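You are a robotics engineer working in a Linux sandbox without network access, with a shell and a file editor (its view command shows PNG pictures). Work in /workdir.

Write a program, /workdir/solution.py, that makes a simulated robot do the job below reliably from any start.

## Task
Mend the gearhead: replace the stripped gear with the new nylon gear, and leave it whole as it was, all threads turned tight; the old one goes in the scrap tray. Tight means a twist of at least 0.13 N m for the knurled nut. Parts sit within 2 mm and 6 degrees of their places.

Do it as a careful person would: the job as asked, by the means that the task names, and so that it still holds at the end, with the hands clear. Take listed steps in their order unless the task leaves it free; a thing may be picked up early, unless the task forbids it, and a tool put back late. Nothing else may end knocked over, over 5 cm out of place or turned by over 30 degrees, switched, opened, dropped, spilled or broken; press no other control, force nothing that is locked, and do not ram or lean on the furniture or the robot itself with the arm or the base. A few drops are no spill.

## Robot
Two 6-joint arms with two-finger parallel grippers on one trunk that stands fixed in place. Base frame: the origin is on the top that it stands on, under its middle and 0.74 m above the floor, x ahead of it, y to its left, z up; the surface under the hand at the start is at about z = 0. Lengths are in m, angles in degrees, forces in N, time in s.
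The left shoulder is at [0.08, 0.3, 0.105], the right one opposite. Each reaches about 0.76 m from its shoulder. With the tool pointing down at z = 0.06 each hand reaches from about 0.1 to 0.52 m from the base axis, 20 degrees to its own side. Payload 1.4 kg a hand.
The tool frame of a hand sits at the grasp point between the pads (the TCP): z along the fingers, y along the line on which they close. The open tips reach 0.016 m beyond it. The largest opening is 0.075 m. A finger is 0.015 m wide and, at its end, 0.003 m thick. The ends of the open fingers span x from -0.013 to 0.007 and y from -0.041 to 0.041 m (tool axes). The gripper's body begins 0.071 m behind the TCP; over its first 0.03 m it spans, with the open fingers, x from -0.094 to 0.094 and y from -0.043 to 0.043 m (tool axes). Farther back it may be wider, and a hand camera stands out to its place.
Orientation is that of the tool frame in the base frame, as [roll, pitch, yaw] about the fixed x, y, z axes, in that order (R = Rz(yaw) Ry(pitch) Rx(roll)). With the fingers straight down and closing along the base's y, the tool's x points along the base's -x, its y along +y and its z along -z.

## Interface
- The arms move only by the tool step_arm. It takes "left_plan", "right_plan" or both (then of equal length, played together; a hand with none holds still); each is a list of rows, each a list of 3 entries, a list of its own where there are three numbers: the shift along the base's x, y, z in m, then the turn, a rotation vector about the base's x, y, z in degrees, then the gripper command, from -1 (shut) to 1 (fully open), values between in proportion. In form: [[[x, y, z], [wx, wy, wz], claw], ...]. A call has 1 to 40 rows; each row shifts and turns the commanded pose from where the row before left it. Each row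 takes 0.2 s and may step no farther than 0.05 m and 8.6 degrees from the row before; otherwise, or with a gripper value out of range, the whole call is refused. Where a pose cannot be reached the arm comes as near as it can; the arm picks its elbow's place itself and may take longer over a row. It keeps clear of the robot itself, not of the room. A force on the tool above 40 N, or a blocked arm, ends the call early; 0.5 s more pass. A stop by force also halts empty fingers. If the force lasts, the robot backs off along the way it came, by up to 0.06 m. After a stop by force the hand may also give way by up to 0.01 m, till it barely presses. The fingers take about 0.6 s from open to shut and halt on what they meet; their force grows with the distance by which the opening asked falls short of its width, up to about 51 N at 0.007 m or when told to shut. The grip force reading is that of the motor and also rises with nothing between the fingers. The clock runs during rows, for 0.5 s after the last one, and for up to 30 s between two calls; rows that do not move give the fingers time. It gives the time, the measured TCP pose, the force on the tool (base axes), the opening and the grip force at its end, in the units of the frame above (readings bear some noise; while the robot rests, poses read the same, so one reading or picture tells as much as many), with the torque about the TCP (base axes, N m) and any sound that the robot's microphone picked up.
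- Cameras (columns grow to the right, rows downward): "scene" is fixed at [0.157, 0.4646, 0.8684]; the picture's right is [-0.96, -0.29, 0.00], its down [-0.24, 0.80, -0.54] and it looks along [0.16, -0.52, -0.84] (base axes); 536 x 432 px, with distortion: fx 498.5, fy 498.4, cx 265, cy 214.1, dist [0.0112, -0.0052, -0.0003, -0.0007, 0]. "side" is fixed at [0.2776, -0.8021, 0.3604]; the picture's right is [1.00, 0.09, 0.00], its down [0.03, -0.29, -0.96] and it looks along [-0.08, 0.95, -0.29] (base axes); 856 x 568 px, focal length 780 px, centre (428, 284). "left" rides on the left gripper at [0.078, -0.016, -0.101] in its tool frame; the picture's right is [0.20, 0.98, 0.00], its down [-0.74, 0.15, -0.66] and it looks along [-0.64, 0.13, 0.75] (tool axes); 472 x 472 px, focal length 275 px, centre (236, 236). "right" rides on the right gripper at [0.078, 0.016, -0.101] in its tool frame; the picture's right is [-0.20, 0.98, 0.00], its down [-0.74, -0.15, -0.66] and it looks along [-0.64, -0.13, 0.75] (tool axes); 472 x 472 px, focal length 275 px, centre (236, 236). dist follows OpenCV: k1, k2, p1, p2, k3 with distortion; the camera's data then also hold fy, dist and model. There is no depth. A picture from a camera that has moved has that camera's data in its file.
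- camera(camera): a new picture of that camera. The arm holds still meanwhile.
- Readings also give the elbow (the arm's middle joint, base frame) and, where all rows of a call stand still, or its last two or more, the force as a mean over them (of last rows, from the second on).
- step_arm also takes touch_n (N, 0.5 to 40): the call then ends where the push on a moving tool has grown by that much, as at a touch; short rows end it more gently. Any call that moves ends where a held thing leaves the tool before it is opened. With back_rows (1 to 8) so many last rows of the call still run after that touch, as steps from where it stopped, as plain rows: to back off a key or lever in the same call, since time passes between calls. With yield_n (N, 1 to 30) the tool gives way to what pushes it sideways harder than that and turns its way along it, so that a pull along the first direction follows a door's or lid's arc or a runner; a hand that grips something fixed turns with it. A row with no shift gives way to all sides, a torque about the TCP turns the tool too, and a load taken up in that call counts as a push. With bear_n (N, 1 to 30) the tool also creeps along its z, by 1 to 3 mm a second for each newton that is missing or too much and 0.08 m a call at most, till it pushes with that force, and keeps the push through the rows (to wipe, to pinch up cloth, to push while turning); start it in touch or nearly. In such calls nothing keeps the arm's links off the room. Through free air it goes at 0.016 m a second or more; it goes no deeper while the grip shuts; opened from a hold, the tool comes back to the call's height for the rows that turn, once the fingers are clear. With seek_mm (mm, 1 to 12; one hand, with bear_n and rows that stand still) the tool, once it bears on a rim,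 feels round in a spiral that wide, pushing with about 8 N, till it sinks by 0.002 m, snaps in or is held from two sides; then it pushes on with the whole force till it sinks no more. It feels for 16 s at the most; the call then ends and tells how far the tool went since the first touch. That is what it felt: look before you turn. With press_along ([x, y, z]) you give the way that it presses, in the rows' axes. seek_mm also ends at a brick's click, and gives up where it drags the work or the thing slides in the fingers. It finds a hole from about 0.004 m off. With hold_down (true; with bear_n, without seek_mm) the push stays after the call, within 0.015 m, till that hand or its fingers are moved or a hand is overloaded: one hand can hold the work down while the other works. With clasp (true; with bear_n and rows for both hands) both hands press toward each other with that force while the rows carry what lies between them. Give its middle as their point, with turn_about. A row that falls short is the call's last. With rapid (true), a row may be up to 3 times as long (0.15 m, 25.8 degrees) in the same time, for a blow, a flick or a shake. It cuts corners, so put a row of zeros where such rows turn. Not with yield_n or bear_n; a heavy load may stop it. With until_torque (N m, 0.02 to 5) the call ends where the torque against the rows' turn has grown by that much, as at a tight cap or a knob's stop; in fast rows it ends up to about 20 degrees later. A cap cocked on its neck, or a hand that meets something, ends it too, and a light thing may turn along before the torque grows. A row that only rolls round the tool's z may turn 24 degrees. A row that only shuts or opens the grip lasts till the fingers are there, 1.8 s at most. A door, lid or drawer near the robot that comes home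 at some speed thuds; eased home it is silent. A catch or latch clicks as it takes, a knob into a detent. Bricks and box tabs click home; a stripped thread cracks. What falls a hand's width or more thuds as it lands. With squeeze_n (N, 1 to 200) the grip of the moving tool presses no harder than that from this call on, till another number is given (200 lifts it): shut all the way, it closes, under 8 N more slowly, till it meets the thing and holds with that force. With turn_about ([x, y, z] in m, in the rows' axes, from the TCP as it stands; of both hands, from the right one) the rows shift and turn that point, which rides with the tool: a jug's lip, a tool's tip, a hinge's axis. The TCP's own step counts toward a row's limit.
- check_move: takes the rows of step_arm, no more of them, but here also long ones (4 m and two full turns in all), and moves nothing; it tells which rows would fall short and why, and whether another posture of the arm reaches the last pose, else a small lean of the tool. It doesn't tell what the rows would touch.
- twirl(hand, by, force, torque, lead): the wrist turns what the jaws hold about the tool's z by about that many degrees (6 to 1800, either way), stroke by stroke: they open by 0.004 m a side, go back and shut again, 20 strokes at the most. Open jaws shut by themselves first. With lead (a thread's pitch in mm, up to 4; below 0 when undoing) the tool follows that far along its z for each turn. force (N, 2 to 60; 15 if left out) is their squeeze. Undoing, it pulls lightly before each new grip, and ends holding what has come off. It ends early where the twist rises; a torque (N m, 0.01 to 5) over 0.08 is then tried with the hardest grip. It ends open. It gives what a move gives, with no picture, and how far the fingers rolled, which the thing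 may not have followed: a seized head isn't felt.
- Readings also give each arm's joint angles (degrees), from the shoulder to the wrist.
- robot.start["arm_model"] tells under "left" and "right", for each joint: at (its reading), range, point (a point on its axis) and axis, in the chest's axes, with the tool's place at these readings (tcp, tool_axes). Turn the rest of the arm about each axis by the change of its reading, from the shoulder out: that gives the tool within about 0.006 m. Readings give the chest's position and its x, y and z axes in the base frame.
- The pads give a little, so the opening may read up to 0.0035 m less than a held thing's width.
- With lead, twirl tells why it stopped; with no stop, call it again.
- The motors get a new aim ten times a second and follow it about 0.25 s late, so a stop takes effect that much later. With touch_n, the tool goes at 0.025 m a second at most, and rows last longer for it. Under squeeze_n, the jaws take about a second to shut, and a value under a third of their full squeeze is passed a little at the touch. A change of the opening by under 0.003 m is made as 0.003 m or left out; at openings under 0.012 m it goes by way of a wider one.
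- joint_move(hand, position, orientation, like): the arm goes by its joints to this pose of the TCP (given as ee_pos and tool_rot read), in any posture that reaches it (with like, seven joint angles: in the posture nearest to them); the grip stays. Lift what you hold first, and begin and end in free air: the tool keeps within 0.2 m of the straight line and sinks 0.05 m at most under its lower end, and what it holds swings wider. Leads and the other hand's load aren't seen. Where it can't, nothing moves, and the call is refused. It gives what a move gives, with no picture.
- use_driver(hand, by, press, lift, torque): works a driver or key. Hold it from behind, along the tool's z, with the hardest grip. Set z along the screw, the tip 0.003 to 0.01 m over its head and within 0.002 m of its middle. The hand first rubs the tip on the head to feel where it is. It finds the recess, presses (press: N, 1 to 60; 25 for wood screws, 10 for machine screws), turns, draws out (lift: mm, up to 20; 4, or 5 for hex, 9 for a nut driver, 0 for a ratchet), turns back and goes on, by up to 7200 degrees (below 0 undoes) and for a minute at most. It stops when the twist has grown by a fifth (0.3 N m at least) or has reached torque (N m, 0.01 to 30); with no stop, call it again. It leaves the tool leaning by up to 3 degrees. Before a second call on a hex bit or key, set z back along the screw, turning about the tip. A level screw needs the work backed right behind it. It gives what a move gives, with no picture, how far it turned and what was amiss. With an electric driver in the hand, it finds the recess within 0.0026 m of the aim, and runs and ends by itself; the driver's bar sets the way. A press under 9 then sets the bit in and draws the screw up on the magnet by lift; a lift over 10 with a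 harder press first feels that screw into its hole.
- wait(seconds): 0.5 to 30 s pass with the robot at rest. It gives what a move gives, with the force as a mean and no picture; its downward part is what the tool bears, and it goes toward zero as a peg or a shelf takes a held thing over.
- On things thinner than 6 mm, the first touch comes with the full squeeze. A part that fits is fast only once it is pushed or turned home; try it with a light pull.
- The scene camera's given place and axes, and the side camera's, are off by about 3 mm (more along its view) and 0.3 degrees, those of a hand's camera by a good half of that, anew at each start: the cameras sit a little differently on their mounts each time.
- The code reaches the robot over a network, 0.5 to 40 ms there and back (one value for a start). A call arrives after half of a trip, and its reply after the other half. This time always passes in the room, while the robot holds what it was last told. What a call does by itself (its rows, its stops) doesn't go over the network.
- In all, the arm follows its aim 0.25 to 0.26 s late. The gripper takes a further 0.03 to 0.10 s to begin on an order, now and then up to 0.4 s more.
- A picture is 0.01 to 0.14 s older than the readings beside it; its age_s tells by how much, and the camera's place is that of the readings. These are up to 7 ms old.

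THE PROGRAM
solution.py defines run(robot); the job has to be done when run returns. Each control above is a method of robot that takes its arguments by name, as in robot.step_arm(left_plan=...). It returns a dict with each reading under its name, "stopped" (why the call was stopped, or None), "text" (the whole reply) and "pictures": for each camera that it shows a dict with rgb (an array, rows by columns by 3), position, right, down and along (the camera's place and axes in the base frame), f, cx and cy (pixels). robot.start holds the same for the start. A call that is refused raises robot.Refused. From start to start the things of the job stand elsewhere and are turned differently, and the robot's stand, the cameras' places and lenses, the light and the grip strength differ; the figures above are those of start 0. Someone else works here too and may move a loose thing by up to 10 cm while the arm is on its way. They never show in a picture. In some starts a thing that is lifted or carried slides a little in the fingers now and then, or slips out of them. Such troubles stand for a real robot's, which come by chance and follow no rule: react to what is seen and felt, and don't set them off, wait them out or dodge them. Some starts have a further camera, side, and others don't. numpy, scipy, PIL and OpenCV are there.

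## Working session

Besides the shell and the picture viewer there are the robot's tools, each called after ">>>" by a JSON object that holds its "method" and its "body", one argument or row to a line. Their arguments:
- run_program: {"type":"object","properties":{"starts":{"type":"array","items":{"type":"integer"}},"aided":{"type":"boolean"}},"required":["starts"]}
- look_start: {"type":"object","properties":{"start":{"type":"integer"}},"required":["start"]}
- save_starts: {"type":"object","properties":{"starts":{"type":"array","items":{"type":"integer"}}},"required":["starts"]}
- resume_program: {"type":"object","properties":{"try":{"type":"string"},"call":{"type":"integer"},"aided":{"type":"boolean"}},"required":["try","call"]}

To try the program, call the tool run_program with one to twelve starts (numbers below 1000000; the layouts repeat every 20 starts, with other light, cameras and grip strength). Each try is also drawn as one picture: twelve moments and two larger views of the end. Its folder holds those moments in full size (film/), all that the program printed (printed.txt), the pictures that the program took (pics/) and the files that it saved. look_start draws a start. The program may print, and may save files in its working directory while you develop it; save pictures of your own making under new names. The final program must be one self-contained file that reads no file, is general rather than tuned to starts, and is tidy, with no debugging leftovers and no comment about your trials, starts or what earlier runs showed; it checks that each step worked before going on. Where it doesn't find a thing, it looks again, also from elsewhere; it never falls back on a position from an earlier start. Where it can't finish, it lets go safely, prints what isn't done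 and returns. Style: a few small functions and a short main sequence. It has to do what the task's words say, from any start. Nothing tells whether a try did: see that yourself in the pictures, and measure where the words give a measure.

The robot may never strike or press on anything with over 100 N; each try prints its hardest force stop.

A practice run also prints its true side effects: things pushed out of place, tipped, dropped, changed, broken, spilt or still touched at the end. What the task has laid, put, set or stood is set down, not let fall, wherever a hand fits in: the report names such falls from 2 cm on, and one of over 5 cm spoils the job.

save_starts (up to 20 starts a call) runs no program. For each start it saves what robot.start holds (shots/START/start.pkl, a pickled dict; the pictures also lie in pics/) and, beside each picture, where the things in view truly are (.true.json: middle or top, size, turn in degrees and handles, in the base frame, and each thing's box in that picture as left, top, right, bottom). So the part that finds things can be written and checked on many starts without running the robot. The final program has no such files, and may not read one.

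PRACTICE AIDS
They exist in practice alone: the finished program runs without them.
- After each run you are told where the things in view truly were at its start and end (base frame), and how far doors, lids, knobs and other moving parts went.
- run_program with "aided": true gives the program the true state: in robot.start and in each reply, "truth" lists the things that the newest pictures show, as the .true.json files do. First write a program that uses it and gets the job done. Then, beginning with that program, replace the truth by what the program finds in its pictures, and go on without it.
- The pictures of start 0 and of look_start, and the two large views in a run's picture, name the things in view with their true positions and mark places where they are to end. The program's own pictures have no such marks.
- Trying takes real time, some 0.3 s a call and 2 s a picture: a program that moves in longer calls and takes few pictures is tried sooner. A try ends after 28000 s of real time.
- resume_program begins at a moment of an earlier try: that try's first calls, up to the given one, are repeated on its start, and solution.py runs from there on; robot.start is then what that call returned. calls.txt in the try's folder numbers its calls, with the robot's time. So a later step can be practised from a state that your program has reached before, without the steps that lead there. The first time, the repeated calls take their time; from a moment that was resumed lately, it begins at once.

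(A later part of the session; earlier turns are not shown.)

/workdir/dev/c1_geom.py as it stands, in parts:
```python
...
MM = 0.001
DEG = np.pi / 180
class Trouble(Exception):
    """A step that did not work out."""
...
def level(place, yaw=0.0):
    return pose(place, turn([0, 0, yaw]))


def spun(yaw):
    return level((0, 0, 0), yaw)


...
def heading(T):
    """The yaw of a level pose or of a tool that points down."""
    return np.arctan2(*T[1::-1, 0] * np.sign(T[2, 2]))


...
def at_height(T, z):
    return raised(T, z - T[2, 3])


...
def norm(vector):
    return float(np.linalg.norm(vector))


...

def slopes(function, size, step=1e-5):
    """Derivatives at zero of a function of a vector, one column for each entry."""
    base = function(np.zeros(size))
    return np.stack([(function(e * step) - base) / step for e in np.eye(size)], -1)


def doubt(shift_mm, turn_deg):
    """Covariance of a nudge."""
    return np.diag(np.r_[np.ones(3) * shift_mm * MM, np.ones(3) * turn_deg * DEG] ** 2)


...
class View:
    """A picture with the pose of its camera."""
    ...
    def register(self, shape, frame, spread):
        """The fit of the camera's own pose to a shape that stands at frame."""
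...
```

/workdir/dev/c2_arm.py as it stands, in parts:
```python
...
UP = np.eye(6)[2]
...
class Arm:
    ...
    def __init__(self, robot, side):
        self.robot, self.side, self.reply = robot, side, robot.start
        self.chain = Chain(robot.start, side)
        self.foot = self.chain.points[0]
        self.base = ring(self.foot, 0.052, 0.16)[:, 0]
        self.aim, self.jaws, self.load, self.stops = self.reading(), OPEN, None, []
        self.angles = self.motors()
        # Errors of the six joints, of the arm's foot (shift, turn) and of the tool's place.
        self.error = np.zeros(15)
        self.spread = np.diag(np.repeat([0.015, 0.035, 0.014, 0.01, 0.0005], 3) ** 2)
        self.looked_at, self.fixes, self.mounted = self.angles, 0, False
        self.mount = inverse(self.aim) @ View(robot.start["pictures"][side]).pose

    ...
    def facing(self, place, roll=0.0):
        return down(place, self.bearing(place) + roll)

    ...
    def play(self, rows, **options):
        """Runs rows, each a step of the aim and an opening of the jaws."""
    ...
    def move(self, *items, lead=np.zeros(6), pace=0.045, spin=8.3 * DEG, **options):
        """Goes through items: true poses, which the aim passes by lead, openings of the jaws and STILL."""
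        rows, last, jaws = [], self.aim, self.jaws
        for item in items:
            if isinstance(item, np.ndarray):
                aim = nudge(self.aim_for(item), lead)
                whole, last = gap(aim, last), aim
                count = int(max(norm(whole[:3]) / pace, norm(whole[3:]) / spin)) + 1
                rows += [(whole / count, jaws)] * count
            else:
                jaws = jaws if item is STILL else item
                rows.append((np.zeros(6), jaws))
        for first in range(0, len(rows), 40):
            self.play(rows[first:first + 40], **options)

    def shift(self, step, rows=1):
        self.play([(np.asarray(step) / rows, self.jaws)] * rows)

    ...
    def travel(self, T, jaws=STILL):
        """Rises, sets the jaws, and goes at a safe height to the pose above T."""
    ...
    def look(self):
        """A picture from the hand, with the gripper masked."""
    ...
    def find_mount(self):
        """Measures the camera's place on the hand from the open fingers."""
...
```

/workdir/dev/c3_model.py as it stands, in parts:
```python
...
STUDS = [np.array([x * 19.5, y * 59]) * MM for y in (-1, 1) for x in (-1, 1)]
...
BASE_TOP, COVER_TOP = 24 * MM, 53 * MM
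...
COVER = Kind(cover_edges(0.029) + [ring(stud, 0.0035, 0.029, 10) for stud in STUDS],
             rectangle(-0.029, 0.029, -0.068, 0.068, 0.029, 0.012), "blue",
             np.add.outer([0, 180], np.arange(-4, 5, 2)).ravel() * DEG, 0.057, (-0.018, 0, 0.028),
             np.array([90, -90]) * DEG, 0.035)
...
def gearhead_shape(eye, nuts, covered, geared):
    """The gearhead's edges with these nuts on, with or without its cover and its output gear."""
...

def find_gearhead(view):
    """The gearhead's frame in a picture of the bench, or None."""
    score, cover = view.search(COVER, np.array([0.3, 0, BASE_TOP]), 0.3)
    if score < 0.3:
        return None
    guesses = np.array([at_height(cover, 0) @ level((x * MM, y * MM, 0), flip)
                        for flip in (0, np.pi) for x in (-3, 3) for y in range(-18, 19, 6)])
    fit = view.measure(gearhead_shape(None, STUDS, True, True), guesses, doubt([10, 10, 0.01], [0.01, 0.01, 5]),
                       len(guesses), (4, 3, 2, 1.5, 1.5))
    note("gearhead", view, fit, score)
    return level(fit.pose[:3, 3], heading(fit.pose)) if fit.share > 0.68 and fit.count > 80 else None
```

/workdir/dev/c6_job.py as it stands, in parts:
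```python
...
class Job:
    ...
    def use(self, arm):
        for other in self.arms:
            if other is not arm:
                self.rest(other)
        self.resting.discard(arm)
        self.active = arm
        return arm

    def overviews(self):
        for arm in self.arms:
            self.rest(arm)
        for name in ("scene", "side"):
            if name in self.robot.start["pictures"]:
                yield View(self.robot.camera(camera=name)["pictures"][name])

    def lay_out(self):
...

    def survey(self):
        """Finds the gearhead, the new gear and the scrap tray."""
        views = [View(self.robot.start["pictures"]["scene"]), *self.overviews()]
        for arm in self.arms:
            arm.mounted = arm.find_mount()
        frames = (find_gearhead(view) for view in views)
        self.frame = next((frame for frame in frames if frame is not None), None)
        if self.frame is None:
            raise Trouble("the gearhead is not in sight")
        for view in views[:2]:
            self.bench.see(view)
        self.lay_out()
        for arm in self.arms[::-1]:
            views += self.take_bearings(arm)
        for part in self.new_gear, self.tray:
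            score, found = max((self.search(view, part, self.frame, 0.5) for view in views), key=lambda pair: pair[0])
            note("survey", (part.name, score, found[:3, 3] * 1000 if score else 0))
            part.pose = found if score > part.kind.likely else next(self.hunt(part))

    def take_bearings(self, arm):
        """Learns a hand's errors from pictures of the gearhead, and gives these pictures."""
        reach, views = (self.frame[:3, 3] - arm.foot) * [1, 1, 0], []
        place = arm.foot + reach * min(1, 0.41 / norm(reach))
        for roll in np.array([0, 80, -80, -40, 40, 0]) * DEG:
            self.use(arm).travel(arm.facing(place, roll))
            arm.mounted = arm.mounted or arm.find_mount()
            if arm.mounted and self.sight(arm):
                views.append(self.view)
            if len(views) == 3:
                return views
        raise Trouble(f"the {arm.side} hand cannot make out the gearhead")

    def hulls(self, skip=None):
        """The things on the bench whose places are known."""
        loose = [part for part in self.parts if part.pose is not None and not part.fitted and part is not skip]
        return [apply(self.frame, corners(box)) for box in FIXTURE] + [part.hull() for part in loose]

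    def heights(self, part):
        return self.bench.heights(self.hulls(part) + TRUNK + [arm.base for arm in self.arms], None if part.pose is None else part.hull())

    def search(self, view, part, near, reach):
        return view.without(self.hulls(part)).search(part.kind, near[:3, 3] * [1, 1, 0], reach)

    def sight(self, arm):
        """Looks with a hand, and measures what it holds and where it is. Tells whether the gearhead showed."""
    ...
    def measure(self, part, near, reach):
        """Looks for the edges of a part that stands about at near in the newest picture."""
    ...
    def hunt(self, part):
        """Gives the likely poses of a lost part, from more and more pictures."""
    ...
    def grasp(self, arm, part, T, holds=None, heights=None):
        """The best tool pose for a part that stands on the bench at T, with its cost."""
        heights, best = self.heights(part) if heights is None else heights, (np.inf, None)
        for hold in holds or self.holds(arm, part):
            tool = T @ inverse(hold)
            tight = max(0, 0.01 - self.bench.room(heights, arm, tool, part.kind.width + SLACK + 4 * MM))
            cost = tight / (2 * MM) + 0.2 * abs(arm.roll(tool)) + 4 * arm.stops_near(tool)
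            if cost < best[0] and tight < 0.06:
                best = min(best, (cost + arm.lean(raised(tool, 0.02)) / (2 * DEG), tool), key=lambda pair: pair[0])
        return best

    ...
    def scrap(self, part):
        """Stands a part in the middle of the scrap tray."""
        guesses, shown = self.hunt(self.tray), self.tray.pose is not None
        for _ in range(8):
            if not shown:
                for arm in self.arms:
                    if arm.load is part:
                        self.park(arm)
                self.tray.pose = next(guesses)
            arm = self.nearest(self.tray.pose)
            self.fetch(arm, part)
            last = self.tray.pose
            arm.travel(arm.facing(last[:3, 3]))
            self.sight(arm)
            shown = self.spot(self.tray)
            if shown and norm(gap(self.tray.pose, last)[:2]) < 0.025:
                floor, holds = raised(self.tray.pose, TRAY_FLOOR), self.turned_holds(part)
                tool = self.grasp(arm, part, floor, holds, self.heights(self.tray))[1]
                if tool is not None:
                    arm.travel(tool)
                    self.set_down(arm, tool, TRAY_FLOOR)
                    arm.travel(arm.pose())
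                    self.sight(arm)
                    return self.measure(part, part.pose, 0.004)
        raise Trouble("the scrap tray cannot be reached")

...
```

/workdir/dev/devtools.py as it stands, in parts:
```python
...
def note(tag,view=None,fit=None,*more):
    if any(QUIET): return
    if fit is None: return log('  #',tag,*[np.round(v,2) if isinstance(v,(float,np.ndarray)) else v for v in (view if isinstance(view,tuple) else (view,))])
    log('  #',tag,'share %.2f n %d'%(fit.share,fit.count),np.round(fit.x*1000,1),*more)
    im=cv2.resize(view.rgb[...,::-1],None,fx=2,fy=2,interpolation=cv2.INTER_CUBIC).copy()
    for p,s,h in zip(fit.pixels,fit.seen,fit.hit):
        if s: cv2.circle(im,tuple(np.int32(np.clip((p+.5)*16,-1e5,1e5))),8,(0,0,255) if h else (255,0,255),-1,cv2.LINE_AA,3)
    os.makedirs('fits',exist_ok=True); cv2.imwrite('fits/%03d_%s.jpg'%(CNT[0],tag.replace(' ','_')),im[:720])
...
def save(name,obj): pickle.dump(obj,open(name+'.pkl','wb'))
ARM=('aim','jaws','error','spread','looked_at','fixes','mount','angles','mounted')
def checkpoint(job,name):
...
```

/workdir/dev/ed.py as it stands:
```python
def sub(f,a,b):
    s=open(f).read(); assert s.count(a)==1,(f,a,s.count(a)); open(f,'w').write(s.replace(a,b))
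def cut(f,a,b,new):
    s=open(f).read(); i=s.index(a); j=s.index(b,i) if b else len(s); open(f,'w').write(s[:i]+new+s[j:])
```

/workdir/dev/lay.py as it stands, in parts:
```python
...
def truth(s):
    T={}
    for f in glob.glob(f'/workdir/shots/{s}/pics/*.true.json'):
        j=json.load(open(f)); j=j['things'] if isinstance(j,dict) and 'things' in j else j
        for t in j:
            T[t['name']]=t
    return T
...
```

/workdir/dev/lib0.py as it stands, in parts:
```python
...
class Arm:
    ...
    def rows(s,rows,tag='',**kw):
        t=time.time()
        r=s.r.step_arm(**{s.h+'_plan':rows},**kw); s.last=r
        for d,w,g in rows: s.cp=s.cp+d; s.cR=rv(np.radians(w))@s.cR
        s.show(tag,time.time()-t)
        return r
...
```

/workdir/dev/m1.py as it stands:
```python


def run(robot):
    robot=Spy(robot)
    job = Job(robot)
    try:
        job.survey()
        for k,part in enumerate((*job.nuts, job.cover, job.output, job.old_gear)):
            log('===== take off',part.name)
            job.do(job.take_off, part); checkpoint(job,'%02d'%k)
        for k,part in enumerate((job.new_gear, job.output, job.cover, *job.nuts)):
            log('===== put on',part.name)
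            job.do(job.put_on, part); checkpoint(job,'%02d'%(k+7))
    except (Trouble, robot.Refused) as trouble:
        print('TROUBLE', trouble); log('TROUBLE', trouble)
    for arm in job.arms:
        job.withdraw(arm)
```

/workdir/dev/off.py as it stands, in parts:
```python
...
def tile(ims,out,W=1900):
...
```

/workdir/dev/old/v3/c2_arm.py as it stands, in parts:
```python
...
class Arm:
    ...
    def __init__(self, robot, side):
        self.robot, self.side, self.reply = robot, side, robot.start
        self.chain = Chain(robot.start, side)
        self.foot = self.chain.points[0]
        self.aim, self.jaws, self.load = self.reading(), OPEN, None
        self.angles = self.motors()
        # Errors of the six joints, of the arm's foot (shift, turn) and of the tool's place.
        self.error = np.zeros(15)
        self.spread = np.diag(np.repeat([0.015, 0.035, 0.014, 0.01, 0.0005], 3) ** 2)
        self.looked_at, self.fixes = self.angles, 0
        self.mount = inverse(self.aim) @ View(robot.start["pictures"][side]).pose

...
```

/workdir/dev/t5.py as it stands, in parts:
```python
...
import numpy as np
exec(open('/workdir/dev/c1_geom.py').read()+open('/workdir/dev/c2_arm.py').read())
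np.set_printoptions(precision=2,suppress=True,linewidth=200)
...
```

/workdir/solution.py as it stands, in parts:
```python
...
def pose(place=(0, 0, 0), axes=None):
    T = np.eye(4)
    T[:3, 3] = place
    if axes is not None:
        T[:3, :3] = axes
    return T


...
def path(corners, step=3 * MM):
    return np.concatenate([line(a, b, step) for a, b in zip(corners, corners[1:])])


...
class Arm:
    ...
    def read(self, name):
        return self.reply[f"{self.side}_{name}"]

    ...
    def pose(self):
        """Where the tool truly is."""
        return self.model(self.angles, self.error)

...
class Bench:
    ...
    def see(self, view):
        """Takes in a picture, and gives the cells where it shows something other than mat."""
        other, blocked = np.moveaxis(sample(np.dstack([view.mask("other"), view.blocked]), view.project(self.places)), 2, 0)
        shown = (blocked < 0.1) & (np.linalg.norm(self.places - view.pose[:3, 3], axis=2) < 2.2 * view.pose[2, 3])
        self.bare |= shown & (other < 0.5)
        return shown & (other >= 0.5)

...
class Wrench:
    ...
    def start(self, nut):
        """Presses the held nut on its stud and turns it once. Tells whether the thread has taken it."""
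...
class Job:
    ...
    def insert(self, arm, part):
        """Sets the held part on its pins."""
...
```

```bash
cd /workdir/dev; cat > t9.py <<'E'
import sys; sys.path.insert(0,'/workdir/dev')
import numpy as np,cv2,lay,off
ns={}; exec(compile(open('/workdir/solution.py').read(),'s','exec'),ns); N=[]
ns['note']=lambda tag,view=None,fit=None,*m:N.append((tag,fit,m))
for s in map(int,sys.argv[1:]):
    st=lay.start(s); T=lay.truth(s); g=np.array(T['gearhead cover']['centre'][:2]); o=[s]
    for cam in('scene','side'):
        N.clear(); v=ns['View'](st['pictures'][cam]); f=ns['find_gearhead'](v)
        if not N: o.append('%s: no cover'%cam); continue
        fit=N[0][1]; e=(fit.pose[:2,3]-g)*1000; h=np.degrees(ns['heading'](fit.pose))
        o.append('%s: %s sc%.2f sh%.2f n%d e(%.0f,%.0f) h%.0f %s'%(cam,'ok' if f is not None else 'NONE',N[0][2][0],fit.share,fit.count,*e,h,'WRONG' if abs(h)>3 or np.hypot(*e)>12 else ''))
    print(*o,np.round(st['pictures']['scene']['position'],2),sep=' | ',flush=True)
E
python3 t9.py $(seq 100 129) > /tmp/a.txt & python3 t9.py $(seq 130 159) > /tmp/b.txt; wait; cat /tmp/a.txt /tmp/b.txt
```

```text
100 | scene: ok sc0.89 sh0.89 n419 e(0,3) h0  | side: NONE sc0.60 sh0.59 n271 e(4,45) h-180 WRONG | [0.07 0.49 0.83]
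101 | scene: ok sc0.90 sh0.88 n385 e(-1,-5) h0  | side: ok sc0.75 sh0.83 n377 e(3,-2) h0  | [-0.33  0.38  0.62]
102 | scene: ok sc0.85 sh0.95 n412 e(0,-1) h0  | side: ok sc0.88 sh0.88 n368 e(-1,-0) h0  | [-0.33  0.43  0.65]
103 | scene: ok sc0.88 sh0.85 n368 e(-1,-6) h-0  | side: ok sc0.73 sh0.81 n375 e(-0,-4) h-0  | [-0.37  0.36  0.65]
104 | scene: ok sc0.94 sh0.92 n396 e(2,-6) h-0  | side: ok sc0.88 sh0.91 n389 e(-2,2) h-0  | [-0.14 -0.54  0.76]
105 | scene: ok sc0.84 sh0.96 n440 e(-6,3) h-0  | side: ok sc0.90 sh0.92 n384 e(-2,3) h0  | [0.78 0.18 0.84]
106 | scene: ok sc0.94 sh0.94 n405 e(5,-4) h0  | side: NONE sc0.60 sh0.52 n242 e(0,-47) h0 WRONG | [-0.27  0.4   0.77]
107 | scene: ok sc0.88 sh0.87 n373 e(-2,8) h0  | side: ok sc0.87 sh0.90 n382 e(-0,2) h-0  | [-0.01  0.54  0.87]
108 | scene: ok sc0.94 sh0.92 n408 e(6,0) h0  | side: NONE sc0.84 sh0.31 n130 e(-3,-37) h171 WRONG | [-0.22  0.36  0.76]
109 | scene: ok sc0.83 sh0.91 n425 e(-2,3) h0  | side: ok sc0.81 sh0.91 n426 e(-2,-1) h0  | [-0.13 -0.3   0.86]
110 | scene: ok sc0.88 sh0.85 n369 e(3,1) h-0  | side: ok sc0.85 sh0.77 n325 e(2,3) h-0  | [-0.32 -0.56  0.63]
111 | scene: ok sc0.94 sh0.94 n402 e(-3,9) h-0  | side: ok sc0.69 sh0.95 n491 e(1,1) h-0  | [-0.11  0.49  0.77]
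112 | scene: ok sc0.91 sh0.98 n431 e(-1,-5) h0  | side: ok sc0.80 sh0.81 n363 e(-1,-5) h0  | [-0.05  0.39  0.83]
113 | scene: ok sc0.92 sh0.95 n407 e(-4,4) h-0  | side: ok sc0.86 sh0.94 n441 e(1,-1) h-0  | [-0.21  0.44  0.7 ]
114 | scene: ok sc0.83 sh0.80 n369 e(-7,-2) h0  | side: ok sc0.78 sh0.84 n377 e(2,-1) h-180 WRONG | [-0.35 -0.29  0.68]
115 | scene: ok sc0.97 sh0.94 n414 e(-0,5) h-0  | side: ok sc0.88 sh0.94 n397 e(-7,4) h0  | [-0.11 -0.43  0.76]
116 | scene: ok sc0.89 sh0.92 n391 e(-5,-4) h-0  | side: NONE sc0.86 sh0.34 n141 e(0,-12) h174 WRONG | [-0.24  0.57  0.65]
117 | scene: ok sc0.90 sh0.91 n400 e(4,-5) h0  | side: NONE sc0.81 sh0.54 n251 e(4,-41) h-0 WRONG | [-0.01  0.42  0.85]
118 | scene: ok sc0.98 sh0.91 n393 e(-1,-5) h-0  | side: ok sc0.69 sh0.81 n364 e(4,-2) h0  | [-0.22 -0.53  0.67]
119 | scene: ok sc0.84 sh0.90 n421 e(3,-4) h-0  | side: ok sc0.94 sh0.94 n398 e(-1,-1) h0  | [-0.12 -0.33  0.8 ]
120 | scene: ok sc0.81 sh0.85 n428 e(-6,-3) h-0  | side: ok sc0.90 sh0.95 n395 e(1,-1) h0  | [0.01 0.14 0.96]
121 | scene: ok sc0.87 sh0.92 n399 e(1,3) h-0  | side: ok sc0.73 sh0.91 n409 e(-3,5) h-0  | [-0.3   0.41  0.64]
122 | scene: ok sc0.98 sh0.93 n399 e(5,3) h-0  | side: ok sc0.72 sh0.95 n443 e(2,-3) h0  | [-0.12  0.52  0.78]
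123 | scene: ok sc0.89 sh0.96 n413 e(-4,6) h-1  | side: ok sc0.87 sh0.85 n359 e(-4,6) h0  | [-0.24  0.39  0.76]
124 | scene: ok sc0.86 sh0.85 n370 e(-3,-4) h-0  | side: ok sc0.73 sh0.94 n491 e(-2,-3) h-0  | [-0.75  0.99  1.17]
125 | scene: ok sc0.89 sh0.98 n429 e(0,-0) h-0  | side: ok sc0.90 sh0.94 n393 e(-6,-2) h0  | [0.67 0.36 0.83]
126 | scene: ok sc0.87 sh0.96 n440 e(1,1) h-0  | side: NONE sc0.87 sh0.62 n280 e(-3,-13) h-0 WRONG | [-0.22  0.25  0.89]
127 | scene: NONE sc0.78 sh0.63 n283 e(-4,-16) h0 WRONG | side: ok sc0.92 sh0.92 n400 e(-1,5) h-0  | [ 0.18 -0.89  0.34]
128 | scene: ok sc0.74 sh0.98 n456 e(1,-1) h-0  | side: ok sc0.75 sh0.88 n445 e(3,-2) h-0  | [ 0.96 -0.1   0.64]
129 | scene: ok sc0.75 sh0.69 n302 e(5,-8) h0  | side: ok sc0.82 sh0.78 n340 e(2,1) h0  | [0.23 0.82 0.33]
130 | scene: ok sc0.95 sh0.93 n405 e(-0,1) h0  | side: ok sc0.85 sh0.93 n393 e(-5,-1) h-0  | [-0.3  -0.48  0.72]
131 | scene: ok sc0.90 sh0.92 n390 e(3,-6) h0  | side: NONE sc0.86 sh0.28 n125 e(-39,-1) h1 WRONG | [-0.15  0.48  0.76]
132 | scene: ok sc0.86 sh0.97 n416 e(-2,1) h-0  | side: NONE sc0.80 sh0.43 n189 e(-9,9) h7 WRONG | [-0.24  0.45  0.63]
133 | scene: ok sc0.96 sh0.94 n420 e(-2,-11) h-0  | side: ok sc0.78 sh0.81 n362 e(2,10) h0  | [-0.18  0.26  0.83]
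134 | scene: ok sc0.84 sh0.92 n427 e(-0,0) h-0  | side: ok sc0.92 sh0.71 n287 e(-0,2) h0  | [-0.37 -0.3   0.65]
135 | scene: ok sc0.93 sh0.95 n419 e(-3,-2) h0  | side: ok sc0.81 sh0.76 n308 e(-0,-1) h-0  | [-0.15 -0.43  0.73]
136 | scene: ok sc0.90 sh0.95 n415 e(4,-3) h-0  | side: NONE sc0.89 sh0.25 n107 e(-0,-15) h-9 WRONG | [-0.1   0.45  0.86]
137 | scene: ok sc0.93 sh0.98 n424 e(8,0) h0  | side: ok sc0.77 sh0.97 n489 e(2,-1) h0  | [0.79 0.38 0.67]
138 | scene: ok sc0.92 sh0.89 n384 e(8,9) h0 WRONG | side: ok sc0.85 sh0.83 n387 e(-0,1) h0  | [-0.13 -0.51  0.75]
139 | scene: ok sc0.87 sh0.99 n461 e(-2,6) h-0  | side: NONE sc0.91 sh0.32 n134 e(-3,12) h-173 WRONG | [0.87 0.01 0.71]
140 | scene: ok sc0.76 sh0.99 n464 e(-3,3) h0  | side: NONE sc0.58 sh0.20 n86 e(-255,366) h168 WRONG | [ 0.88 -0.09  0.75]
141 | scene: ok sc0.90 sh0.96 n427 e(-1,-4) h-0  | side: ok sc0.64 sh0.81 n369 e(3,11) h-180 WRONG | [-0.17  0.36  0.79]
142 | scene: ok sc0.90 sh0.95 n417 e(-0,2) h-0  | side: ok sc0.80 sh0.76 n349 e(-2,-2) h0  | [-0.14  0.5   0.78]
143 | scene: ok sc0.91 sh0.97 n429 e(4,-2) h-0  | side: ok sc0.79 sh0.92 n416 e(2,3) h-0  | [-0.2   0.33  0.82]
144 | scene: ok sc0.90 sh0.93 n406 e(-1,2) h-0  | side: ok sc0.79 sh0.74 n312 e(-2,-3) h-0  | [-0.09 -0.48  0.84]
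145 | scene: ok sc0.84 sh0.97 n426 e(-4,2) h0  | side: ok sc0.86 sh0.90 n375 e(-1,3) h0  | [0.88 0.32 0.67]
146 | scene: ok sc0.82 sh0.80 n350 e(-1,4) h-0  | side: NONE sc0.71 sh0.22 n97 e(104,-174) h-137 WRONG | [ 0.04 -0.87  0.42]
147 | scene: ok sc0.93 sh0.92 n400 e(-1,-3) h-0  | side: ok sc0.86 sh0.93 n391 e(-5,-2) h0  | [-0.2   0.48  0.83]
148 | scene: ok sc0.73 sh0.78 n361 e(6,-1) h0  | side: ok sc0.85 sh0.84 n361 e(4,3) h-0  | [ 0.99 -0.11  0.58]
149 | scene: ok sc0.85 sh0.87 n384 e(1,-3) h0  | side: NONE sc0.90 sh0.57 n247 e(3,35) h-180 WRONG | [-0.3  -0.43  0.63]
150 | scene: ok sc0.94 sh0.92 n399 e(0,-4) h0  | side: ok sc0.89 sh0.92 n390 e(-5,-2) h-0  | [-0.29 -0.48  0.74]
151 | scene: ok sc0.88 sh0.95 n450 e(0,1) h-0  | side: ok sc0.74 sh0.87 n407 e(-0,7) h0  | [0.05 0.47 0.85]
152 | scene: ok sc0.91 sh0.95 n425 e(-11,1) h-0  | side: ok sc0.63 sh0.89 n462 e(2,-1) h0  | [-0.15  0.34  0.8 ]
153 | scene: ok sc0.89 sh0.83 n359 e(3,-8) h-0  | side: NONE sc0.80 sh0.64 n297 e(1,-5) h-0  | [-0.32  0.42  0.6 ]
154 | scene: ok sc0.69 sh0.93 n480 e(-8,1) h0  | side: ok sc0.86 sh0.81 n366 e(0,-0) h-0  | [0.05 0.05 0.98]
155 | scene: ok sc0.91 sh0.85 n375 e(-2,-5) h-0  | side: NONE sc0.85 sh0.42 n175 e(-3,-24) h-7 WRONG | [-0.03 -0.45  0.79]
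156 | scene: ok sc0.93 sh0.95 n403 e(-2,4) h-0  | side: ok sc0.78 sh0.93 n434 e(2,4) h-0  | [-0.17  0.55  0.74]
157 | scene: ok sc0.91 sh0.98 n420 e(2,-2) h-0  | side: NONE sc0.56 sh0.24 n106 e(-39,41) h1 WRONG | [-0.03  0.47  0.81]
158 | scene: ok sc0.95 sh0.91 n394 e(-1,-4) h-0  | side: ok sc0.91 sh0.91 n392 e(-1,1) h-0  | [-0.14 -0.53  0.73]
159 | scene: ok sc0.84 sh0.81 n382 e(-3,-4) h-0  | side: NONE sc0.84 sh0.23 n99 e(-1,-32) h167 WRONG | [0.27 0.55 0.76]
```

```bash
cd /workdir/dev; python3 - <<'E'
from ed import *
cut('c3_model.py',"def find_gearhead",None,'''def find_gearhead(view, tilt=0.01):
    """How well the gearhead shows in a picture whose camera may be off by tilt degrees, and its frame."""
    score, cover = view.search(COVER, np.array([0.3, 0, BASE_TOP]), 0.3)
    if score < 0.3:
        return 0, None
    guesses = np.array([at_height(cover, 0) @ level((x * MM, y * MM, 0), flip)
                        for flip in (0, np.pi) for x in (-3, 3) for y in range(-30, 31, 6)])
    fit = view.measure(gearhead_shape(None, STUDS, True, True), guesses, doubt([10, 10, 2 * tilt], [tilt, tilt, 5]),
                       len(guesses), (4, 3, 2, 1.5, 1.5))
    note("gearhead", view, fit, score)
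    return fit.share * (fit.count > 80), level(fit.pose[:3, 3] * [1, 1, 0], heading(fit.pose))
''')
cut('c6_job.py',"    def survey(self):","    def hulls",'''    def survey(self):
        """Finds the gearhead, the new gear and the scrap tray."""
        views = [View(self.robot.start["pictures"]["scene"]), *self.overviews()]
        for arm in self.arms:
            if not any(arm.find_mount() or arm.shift(0.02 * UP) for _ in range(3)):
                raise Trouble(f"the {arm.side} hand's camera does not show its fingers")
        self.find_frame(views)
        self.lay_out()
        for view in views:
            self.bench.see(view)
        for arm in self.arms[::-1]:
            views += self.take_bearings(arm)
        for part in self.new_gear, self.tray:
            score, found = max((self.search(view, part, self.frame, 0.5) for view in views), key=first)
            note("survey", (part.name, score, found[:3, 3] * 1000 if score else 0))
            part.pose = found if score > part.kind.likely else next(self.hunt(part))

    def stand(self, arm, roll=0.0):
        """Takes a hand to where it has the gearhead in sight."""
        reach = (self.frame[:3, 3] - arm.foot) * [1, 1, 0]
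        self.use(arm).travel(arm.facing(arm.foot + reach * min(1, 0.41 / norm(reach)), roll))

    def find_frame(self, views):
        """Finds the gearhead, with the hands if need be, and makes sure from close by which way round it stands."""
        share, frame = max(map(find_gearhead, views), key=first)
        for arm in self.arms:
            if share < 0.55:
                self.use(arm).travel(arm.facing([0.22, 0.2 * arm.foot[1], 0]))
                share, frame = find_gearhead(arm.look(), 3)
        if share < 0.55:
            raise Trouble("the gearhead is not in sight")
        self.frame, arm = frame, self.arms[1]
        self.stand(arm)
        view, shape = arm.look(), gearhead_shape(None, STUDS, True, True)
        self.frame = max(frame, frame @ spun(np.pi), key=lambda T: view.register(shape, T, doubt(15, 2.5)).count)
        note("flip", ([view.register(shape, T, doubt(15, 2.5)).count for T in (frame, frame @ spun(np.pi))],))

    def take_bearings(self, arm):
        """Learns a hand's errors from pictures of the gearhead, and gives these pictures."""
        views = []
        for roll in np.array([0, 80, -80, -40, 40, 0]) * DEG:
            self.stand(arm, roll)
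            if self.sight(arm):
                views.append(self.view)
            if len(views) == 3:
                return views
        raise Trouble(f"the {arm.side} hand cannot make out the gearhead")

''')
sub('c2_arm.py',"self.looked_at, self.fixes, self.mounted = self.angles, 0, False","self.looked_at, self.fixes = self.angles, 0")
sub('devtools.py',"'mount','angles','mounted')","'mount','angles')")
sub('c1_geom.py',"def slopes(","def first(pair):\n    return pair[0]\n\n\ndef slopes(")
sub('c6_job.py',"tool), key=lambda pair: pair[0])","tool), key=first)")
sub('c6_job.py','''        for _ in range(8):
            if not shown:''','''        for roll in np.tile([0, 70, -70], 3) * DEG:
            if not shown:''')
sub('c6_job.py',"arm.travel(arm.facing(last[:3, 3]))","arm.travel(arm.facing(last[:3, 3], roll))")
sub('c2_arm.py','''        for first in range(0, len(rows), 40):
            self.play(rows[first:first + 40], **options)''','''        for start in range(0, len(rows), 40):
            self.play(rows[start:start + 40], **options)''')
E
./build.sh m1.py; cat > t9.py <<'E'
import sys; sys.path.insert(0,'/workdir/dev')
import numpy as np,cv2,lay,off
ns={}; exec(compile(open('/workdir/solution.py').read(),'s','exec'),ns); ns['note']=lambda *a:None
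for s in map(int,sys.argv[1:]):
    st=lay.start(s); T=lay.truth(s); g=np.array(T['gearhead cover']['centre'][:2]); o=[]
    class R: start=st
    job=ns['Job'](R()); job.frame=ns['level']([*g,0]); job.lay_out()
    for cam in('scene','side'):
        v=ns['View'](st['pictures'][cam])
        if cam=='scene':
            sh,f=ns['find_gearhead'](v)
            if sh<.8 or np.hypot(*(f[:2,3]-g))>.012: o.append('G %.2f %s h%d'%(sh,((f[:2,3]-g)*1000).round(),np.degrees(ns['heading'](f))))
        for p,n in((job.new_gear,'new nylon gear'),(job.tray,'scrap tray')):
            sc,f=job.search(v,p,job.frame,.5)
            e=np.hypot(*(f[:2,3]-T[n]['centre'][:2]))*1000 if sc else 0
            if sc>p.kind.likely-.1 and e>15 or (cam=='scene' and sc<.8): o.append('%s %s sc%.2f e%d%s'%(cam,n[:3],sc,e,' FALSE' if sc>p.kind.likely and e>25 else ''))
    if o: print(s,*o,sep=' | ',flush=True)
E
python3 t9.py $(seq 100 129) > /tmp/a.txt & python3 t9.py $(seq 130 159) > /tmp/b.txt; wait; cat /tmp/a.txt /tmp/b.txt
```

```text
100 | scene scr sc0.00 e0
101 | side new sc0.75 e202 FALSE
102 | scene scr sc0.64 e12 | side scr sc0.56 e19
103 | scene new sc0.81 e469 FALSE
106 | scene scr sc0.59 e5
107 | scene scr sc0.25 e26 | side new sc0.73 e559 FALSE
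108 | scene scr sc0.00 e0
111 | scene new sc0.71 e507 FALSE
112 | scene scr sc0.00 e0
113 | side new sc0.74 e271 FALSE | side scr sc0.50 e46 FALSE
116 | scene scr sc0.63 e6 | side new sc0.94 e24 | side scr sc0.46 e65 FALSE
117 | scene scr sc0.69 e64 FALSE
119 | side new sc0.66 e548
120 | scene scr sc0.74 e15
129 | G 0.69 [ 5. -8.] h0 | scene new sc0.78 e15
130 | side scr sc0.33 e58
131 | side new sc0.59 e200
132 | scene scr sc0.59 e91 FALSE | side new sc0.83 e308 FALSE
136 | side scr sc0.44 e53 FALSE
138 | G 0.89 [8. 9.] h0 | scene new sc1.00 e16
139 | side new sc0.68 e380
142 | side new sc0.66 e150
146 | scene scr sc0.00 e0 | side new sc0.87 e525 FALSE
147 | scene scr sc0.00 e0 | side new sc0.73 e403 FALSE
148 | G 0.78 [ 6. -1.] h0 | scene scr sc0.78 e8
149 | side new sc0.64 e542
151 | scene scr sc0.60 e64 FALSE
152 | scene scr sc0.61 e13
153 | side new sc0.69 e356 FALSE
156 | scene scr sc0.64 e4
157 | scene scr sc0.47 e94 FALSE
158 | side new sc0.64 e465 | side scr sc0.43 e78 FALSE
159 | scene scr sc0.72 e6
```

```bash
cd /workdir; ls; ls dev; wc -l dev/c*.py dev/m1.py solution.py; cat dev/build.sh; cat dev/m1.py
```

```text
dev
pics
runs
shots
solution.py
start0
summ.py
S1.pkl
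__pycache__
build.sh
c1_geom.py
c2_arm.py
c3_model.py
c4_bench.py
c5_nut.py
c6_job.py
cal1.py
cal2.py
cal3.py
cal4.py
cal5.py
cal6.py
cal7.py
data_013_start20.pkl
data_013_start24.pkl
data_013_start26.pkl
data_013_start35.pkl
devtools.py
e1.py
e2.py
e3.py
e4.py
e5.py
e6.py
e7.py
e8.py
ed.py
fake.py
fing.pkl
fits.py
grp.pkl
kin.py
lay.py
lib0.py
m1.py
mkcp.py
off.py
old
show.sh
slide.py
t1.py
t2.py
t3.py
t4.py
t5.py
t6.py
t7.py
t8.py
t9.py
tw.py
tw2.py
tw3.py
vis0.py
weak.py
zoom.py
   347 dev/c1_geom.py
   282 dev/c2_arm.py
   124 dev/c3_model.py
    62 dev/c4_bench.py
    88 dev/c5_nut.py
   502 dev/c6_job.py
    61 dev/cal1.py
    60 dev/cal2.py
    16 dev/cal3.py
    20 dev/cal4.py
    82 dev/cal5.py
    28 dev/cal6.py
    22 dev/cal7.py
    17 dev/m1.py
  1424 solution.py
  3135 total
#!/bin/bash
# build.sh main.py : concatenates the parts with the development hooks
cd /workdir/dev
( echo "import sys; sys.path.insert(0,'/workdir/dev')"; echo "from devtools import *"; cat c[0-9]_*.py; cat "$1" ) > ../solution.py
python3 -m py_compile ../solution.py && rm -rf ../__pycache__


def run(robot):
    robot=Spy(robot)
    job = Job(robot)
    try:
        job.survey()
        for k,part in enumerate((*job.nuts, job.cover, job.output, job.old_gear)):
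            log('===== take off',part.name)
            job.do(job.take_off, part); checkpoint(job,'%02d'%k)
        for k,part in enumerate((job.new_gear, job.output, job.cover, *job.nuts)):
            log('===== put on',part.name)
            job.do(job.put_on, part); checkpoint(job,'%02d'%(k+7))
    except (Trouble, robot.Refused) as trouble:
        print('TROUBLE', trouble); log('TROUBLE', trouble)
    for arm in job.arms:
        job.withdraw(arm)
```

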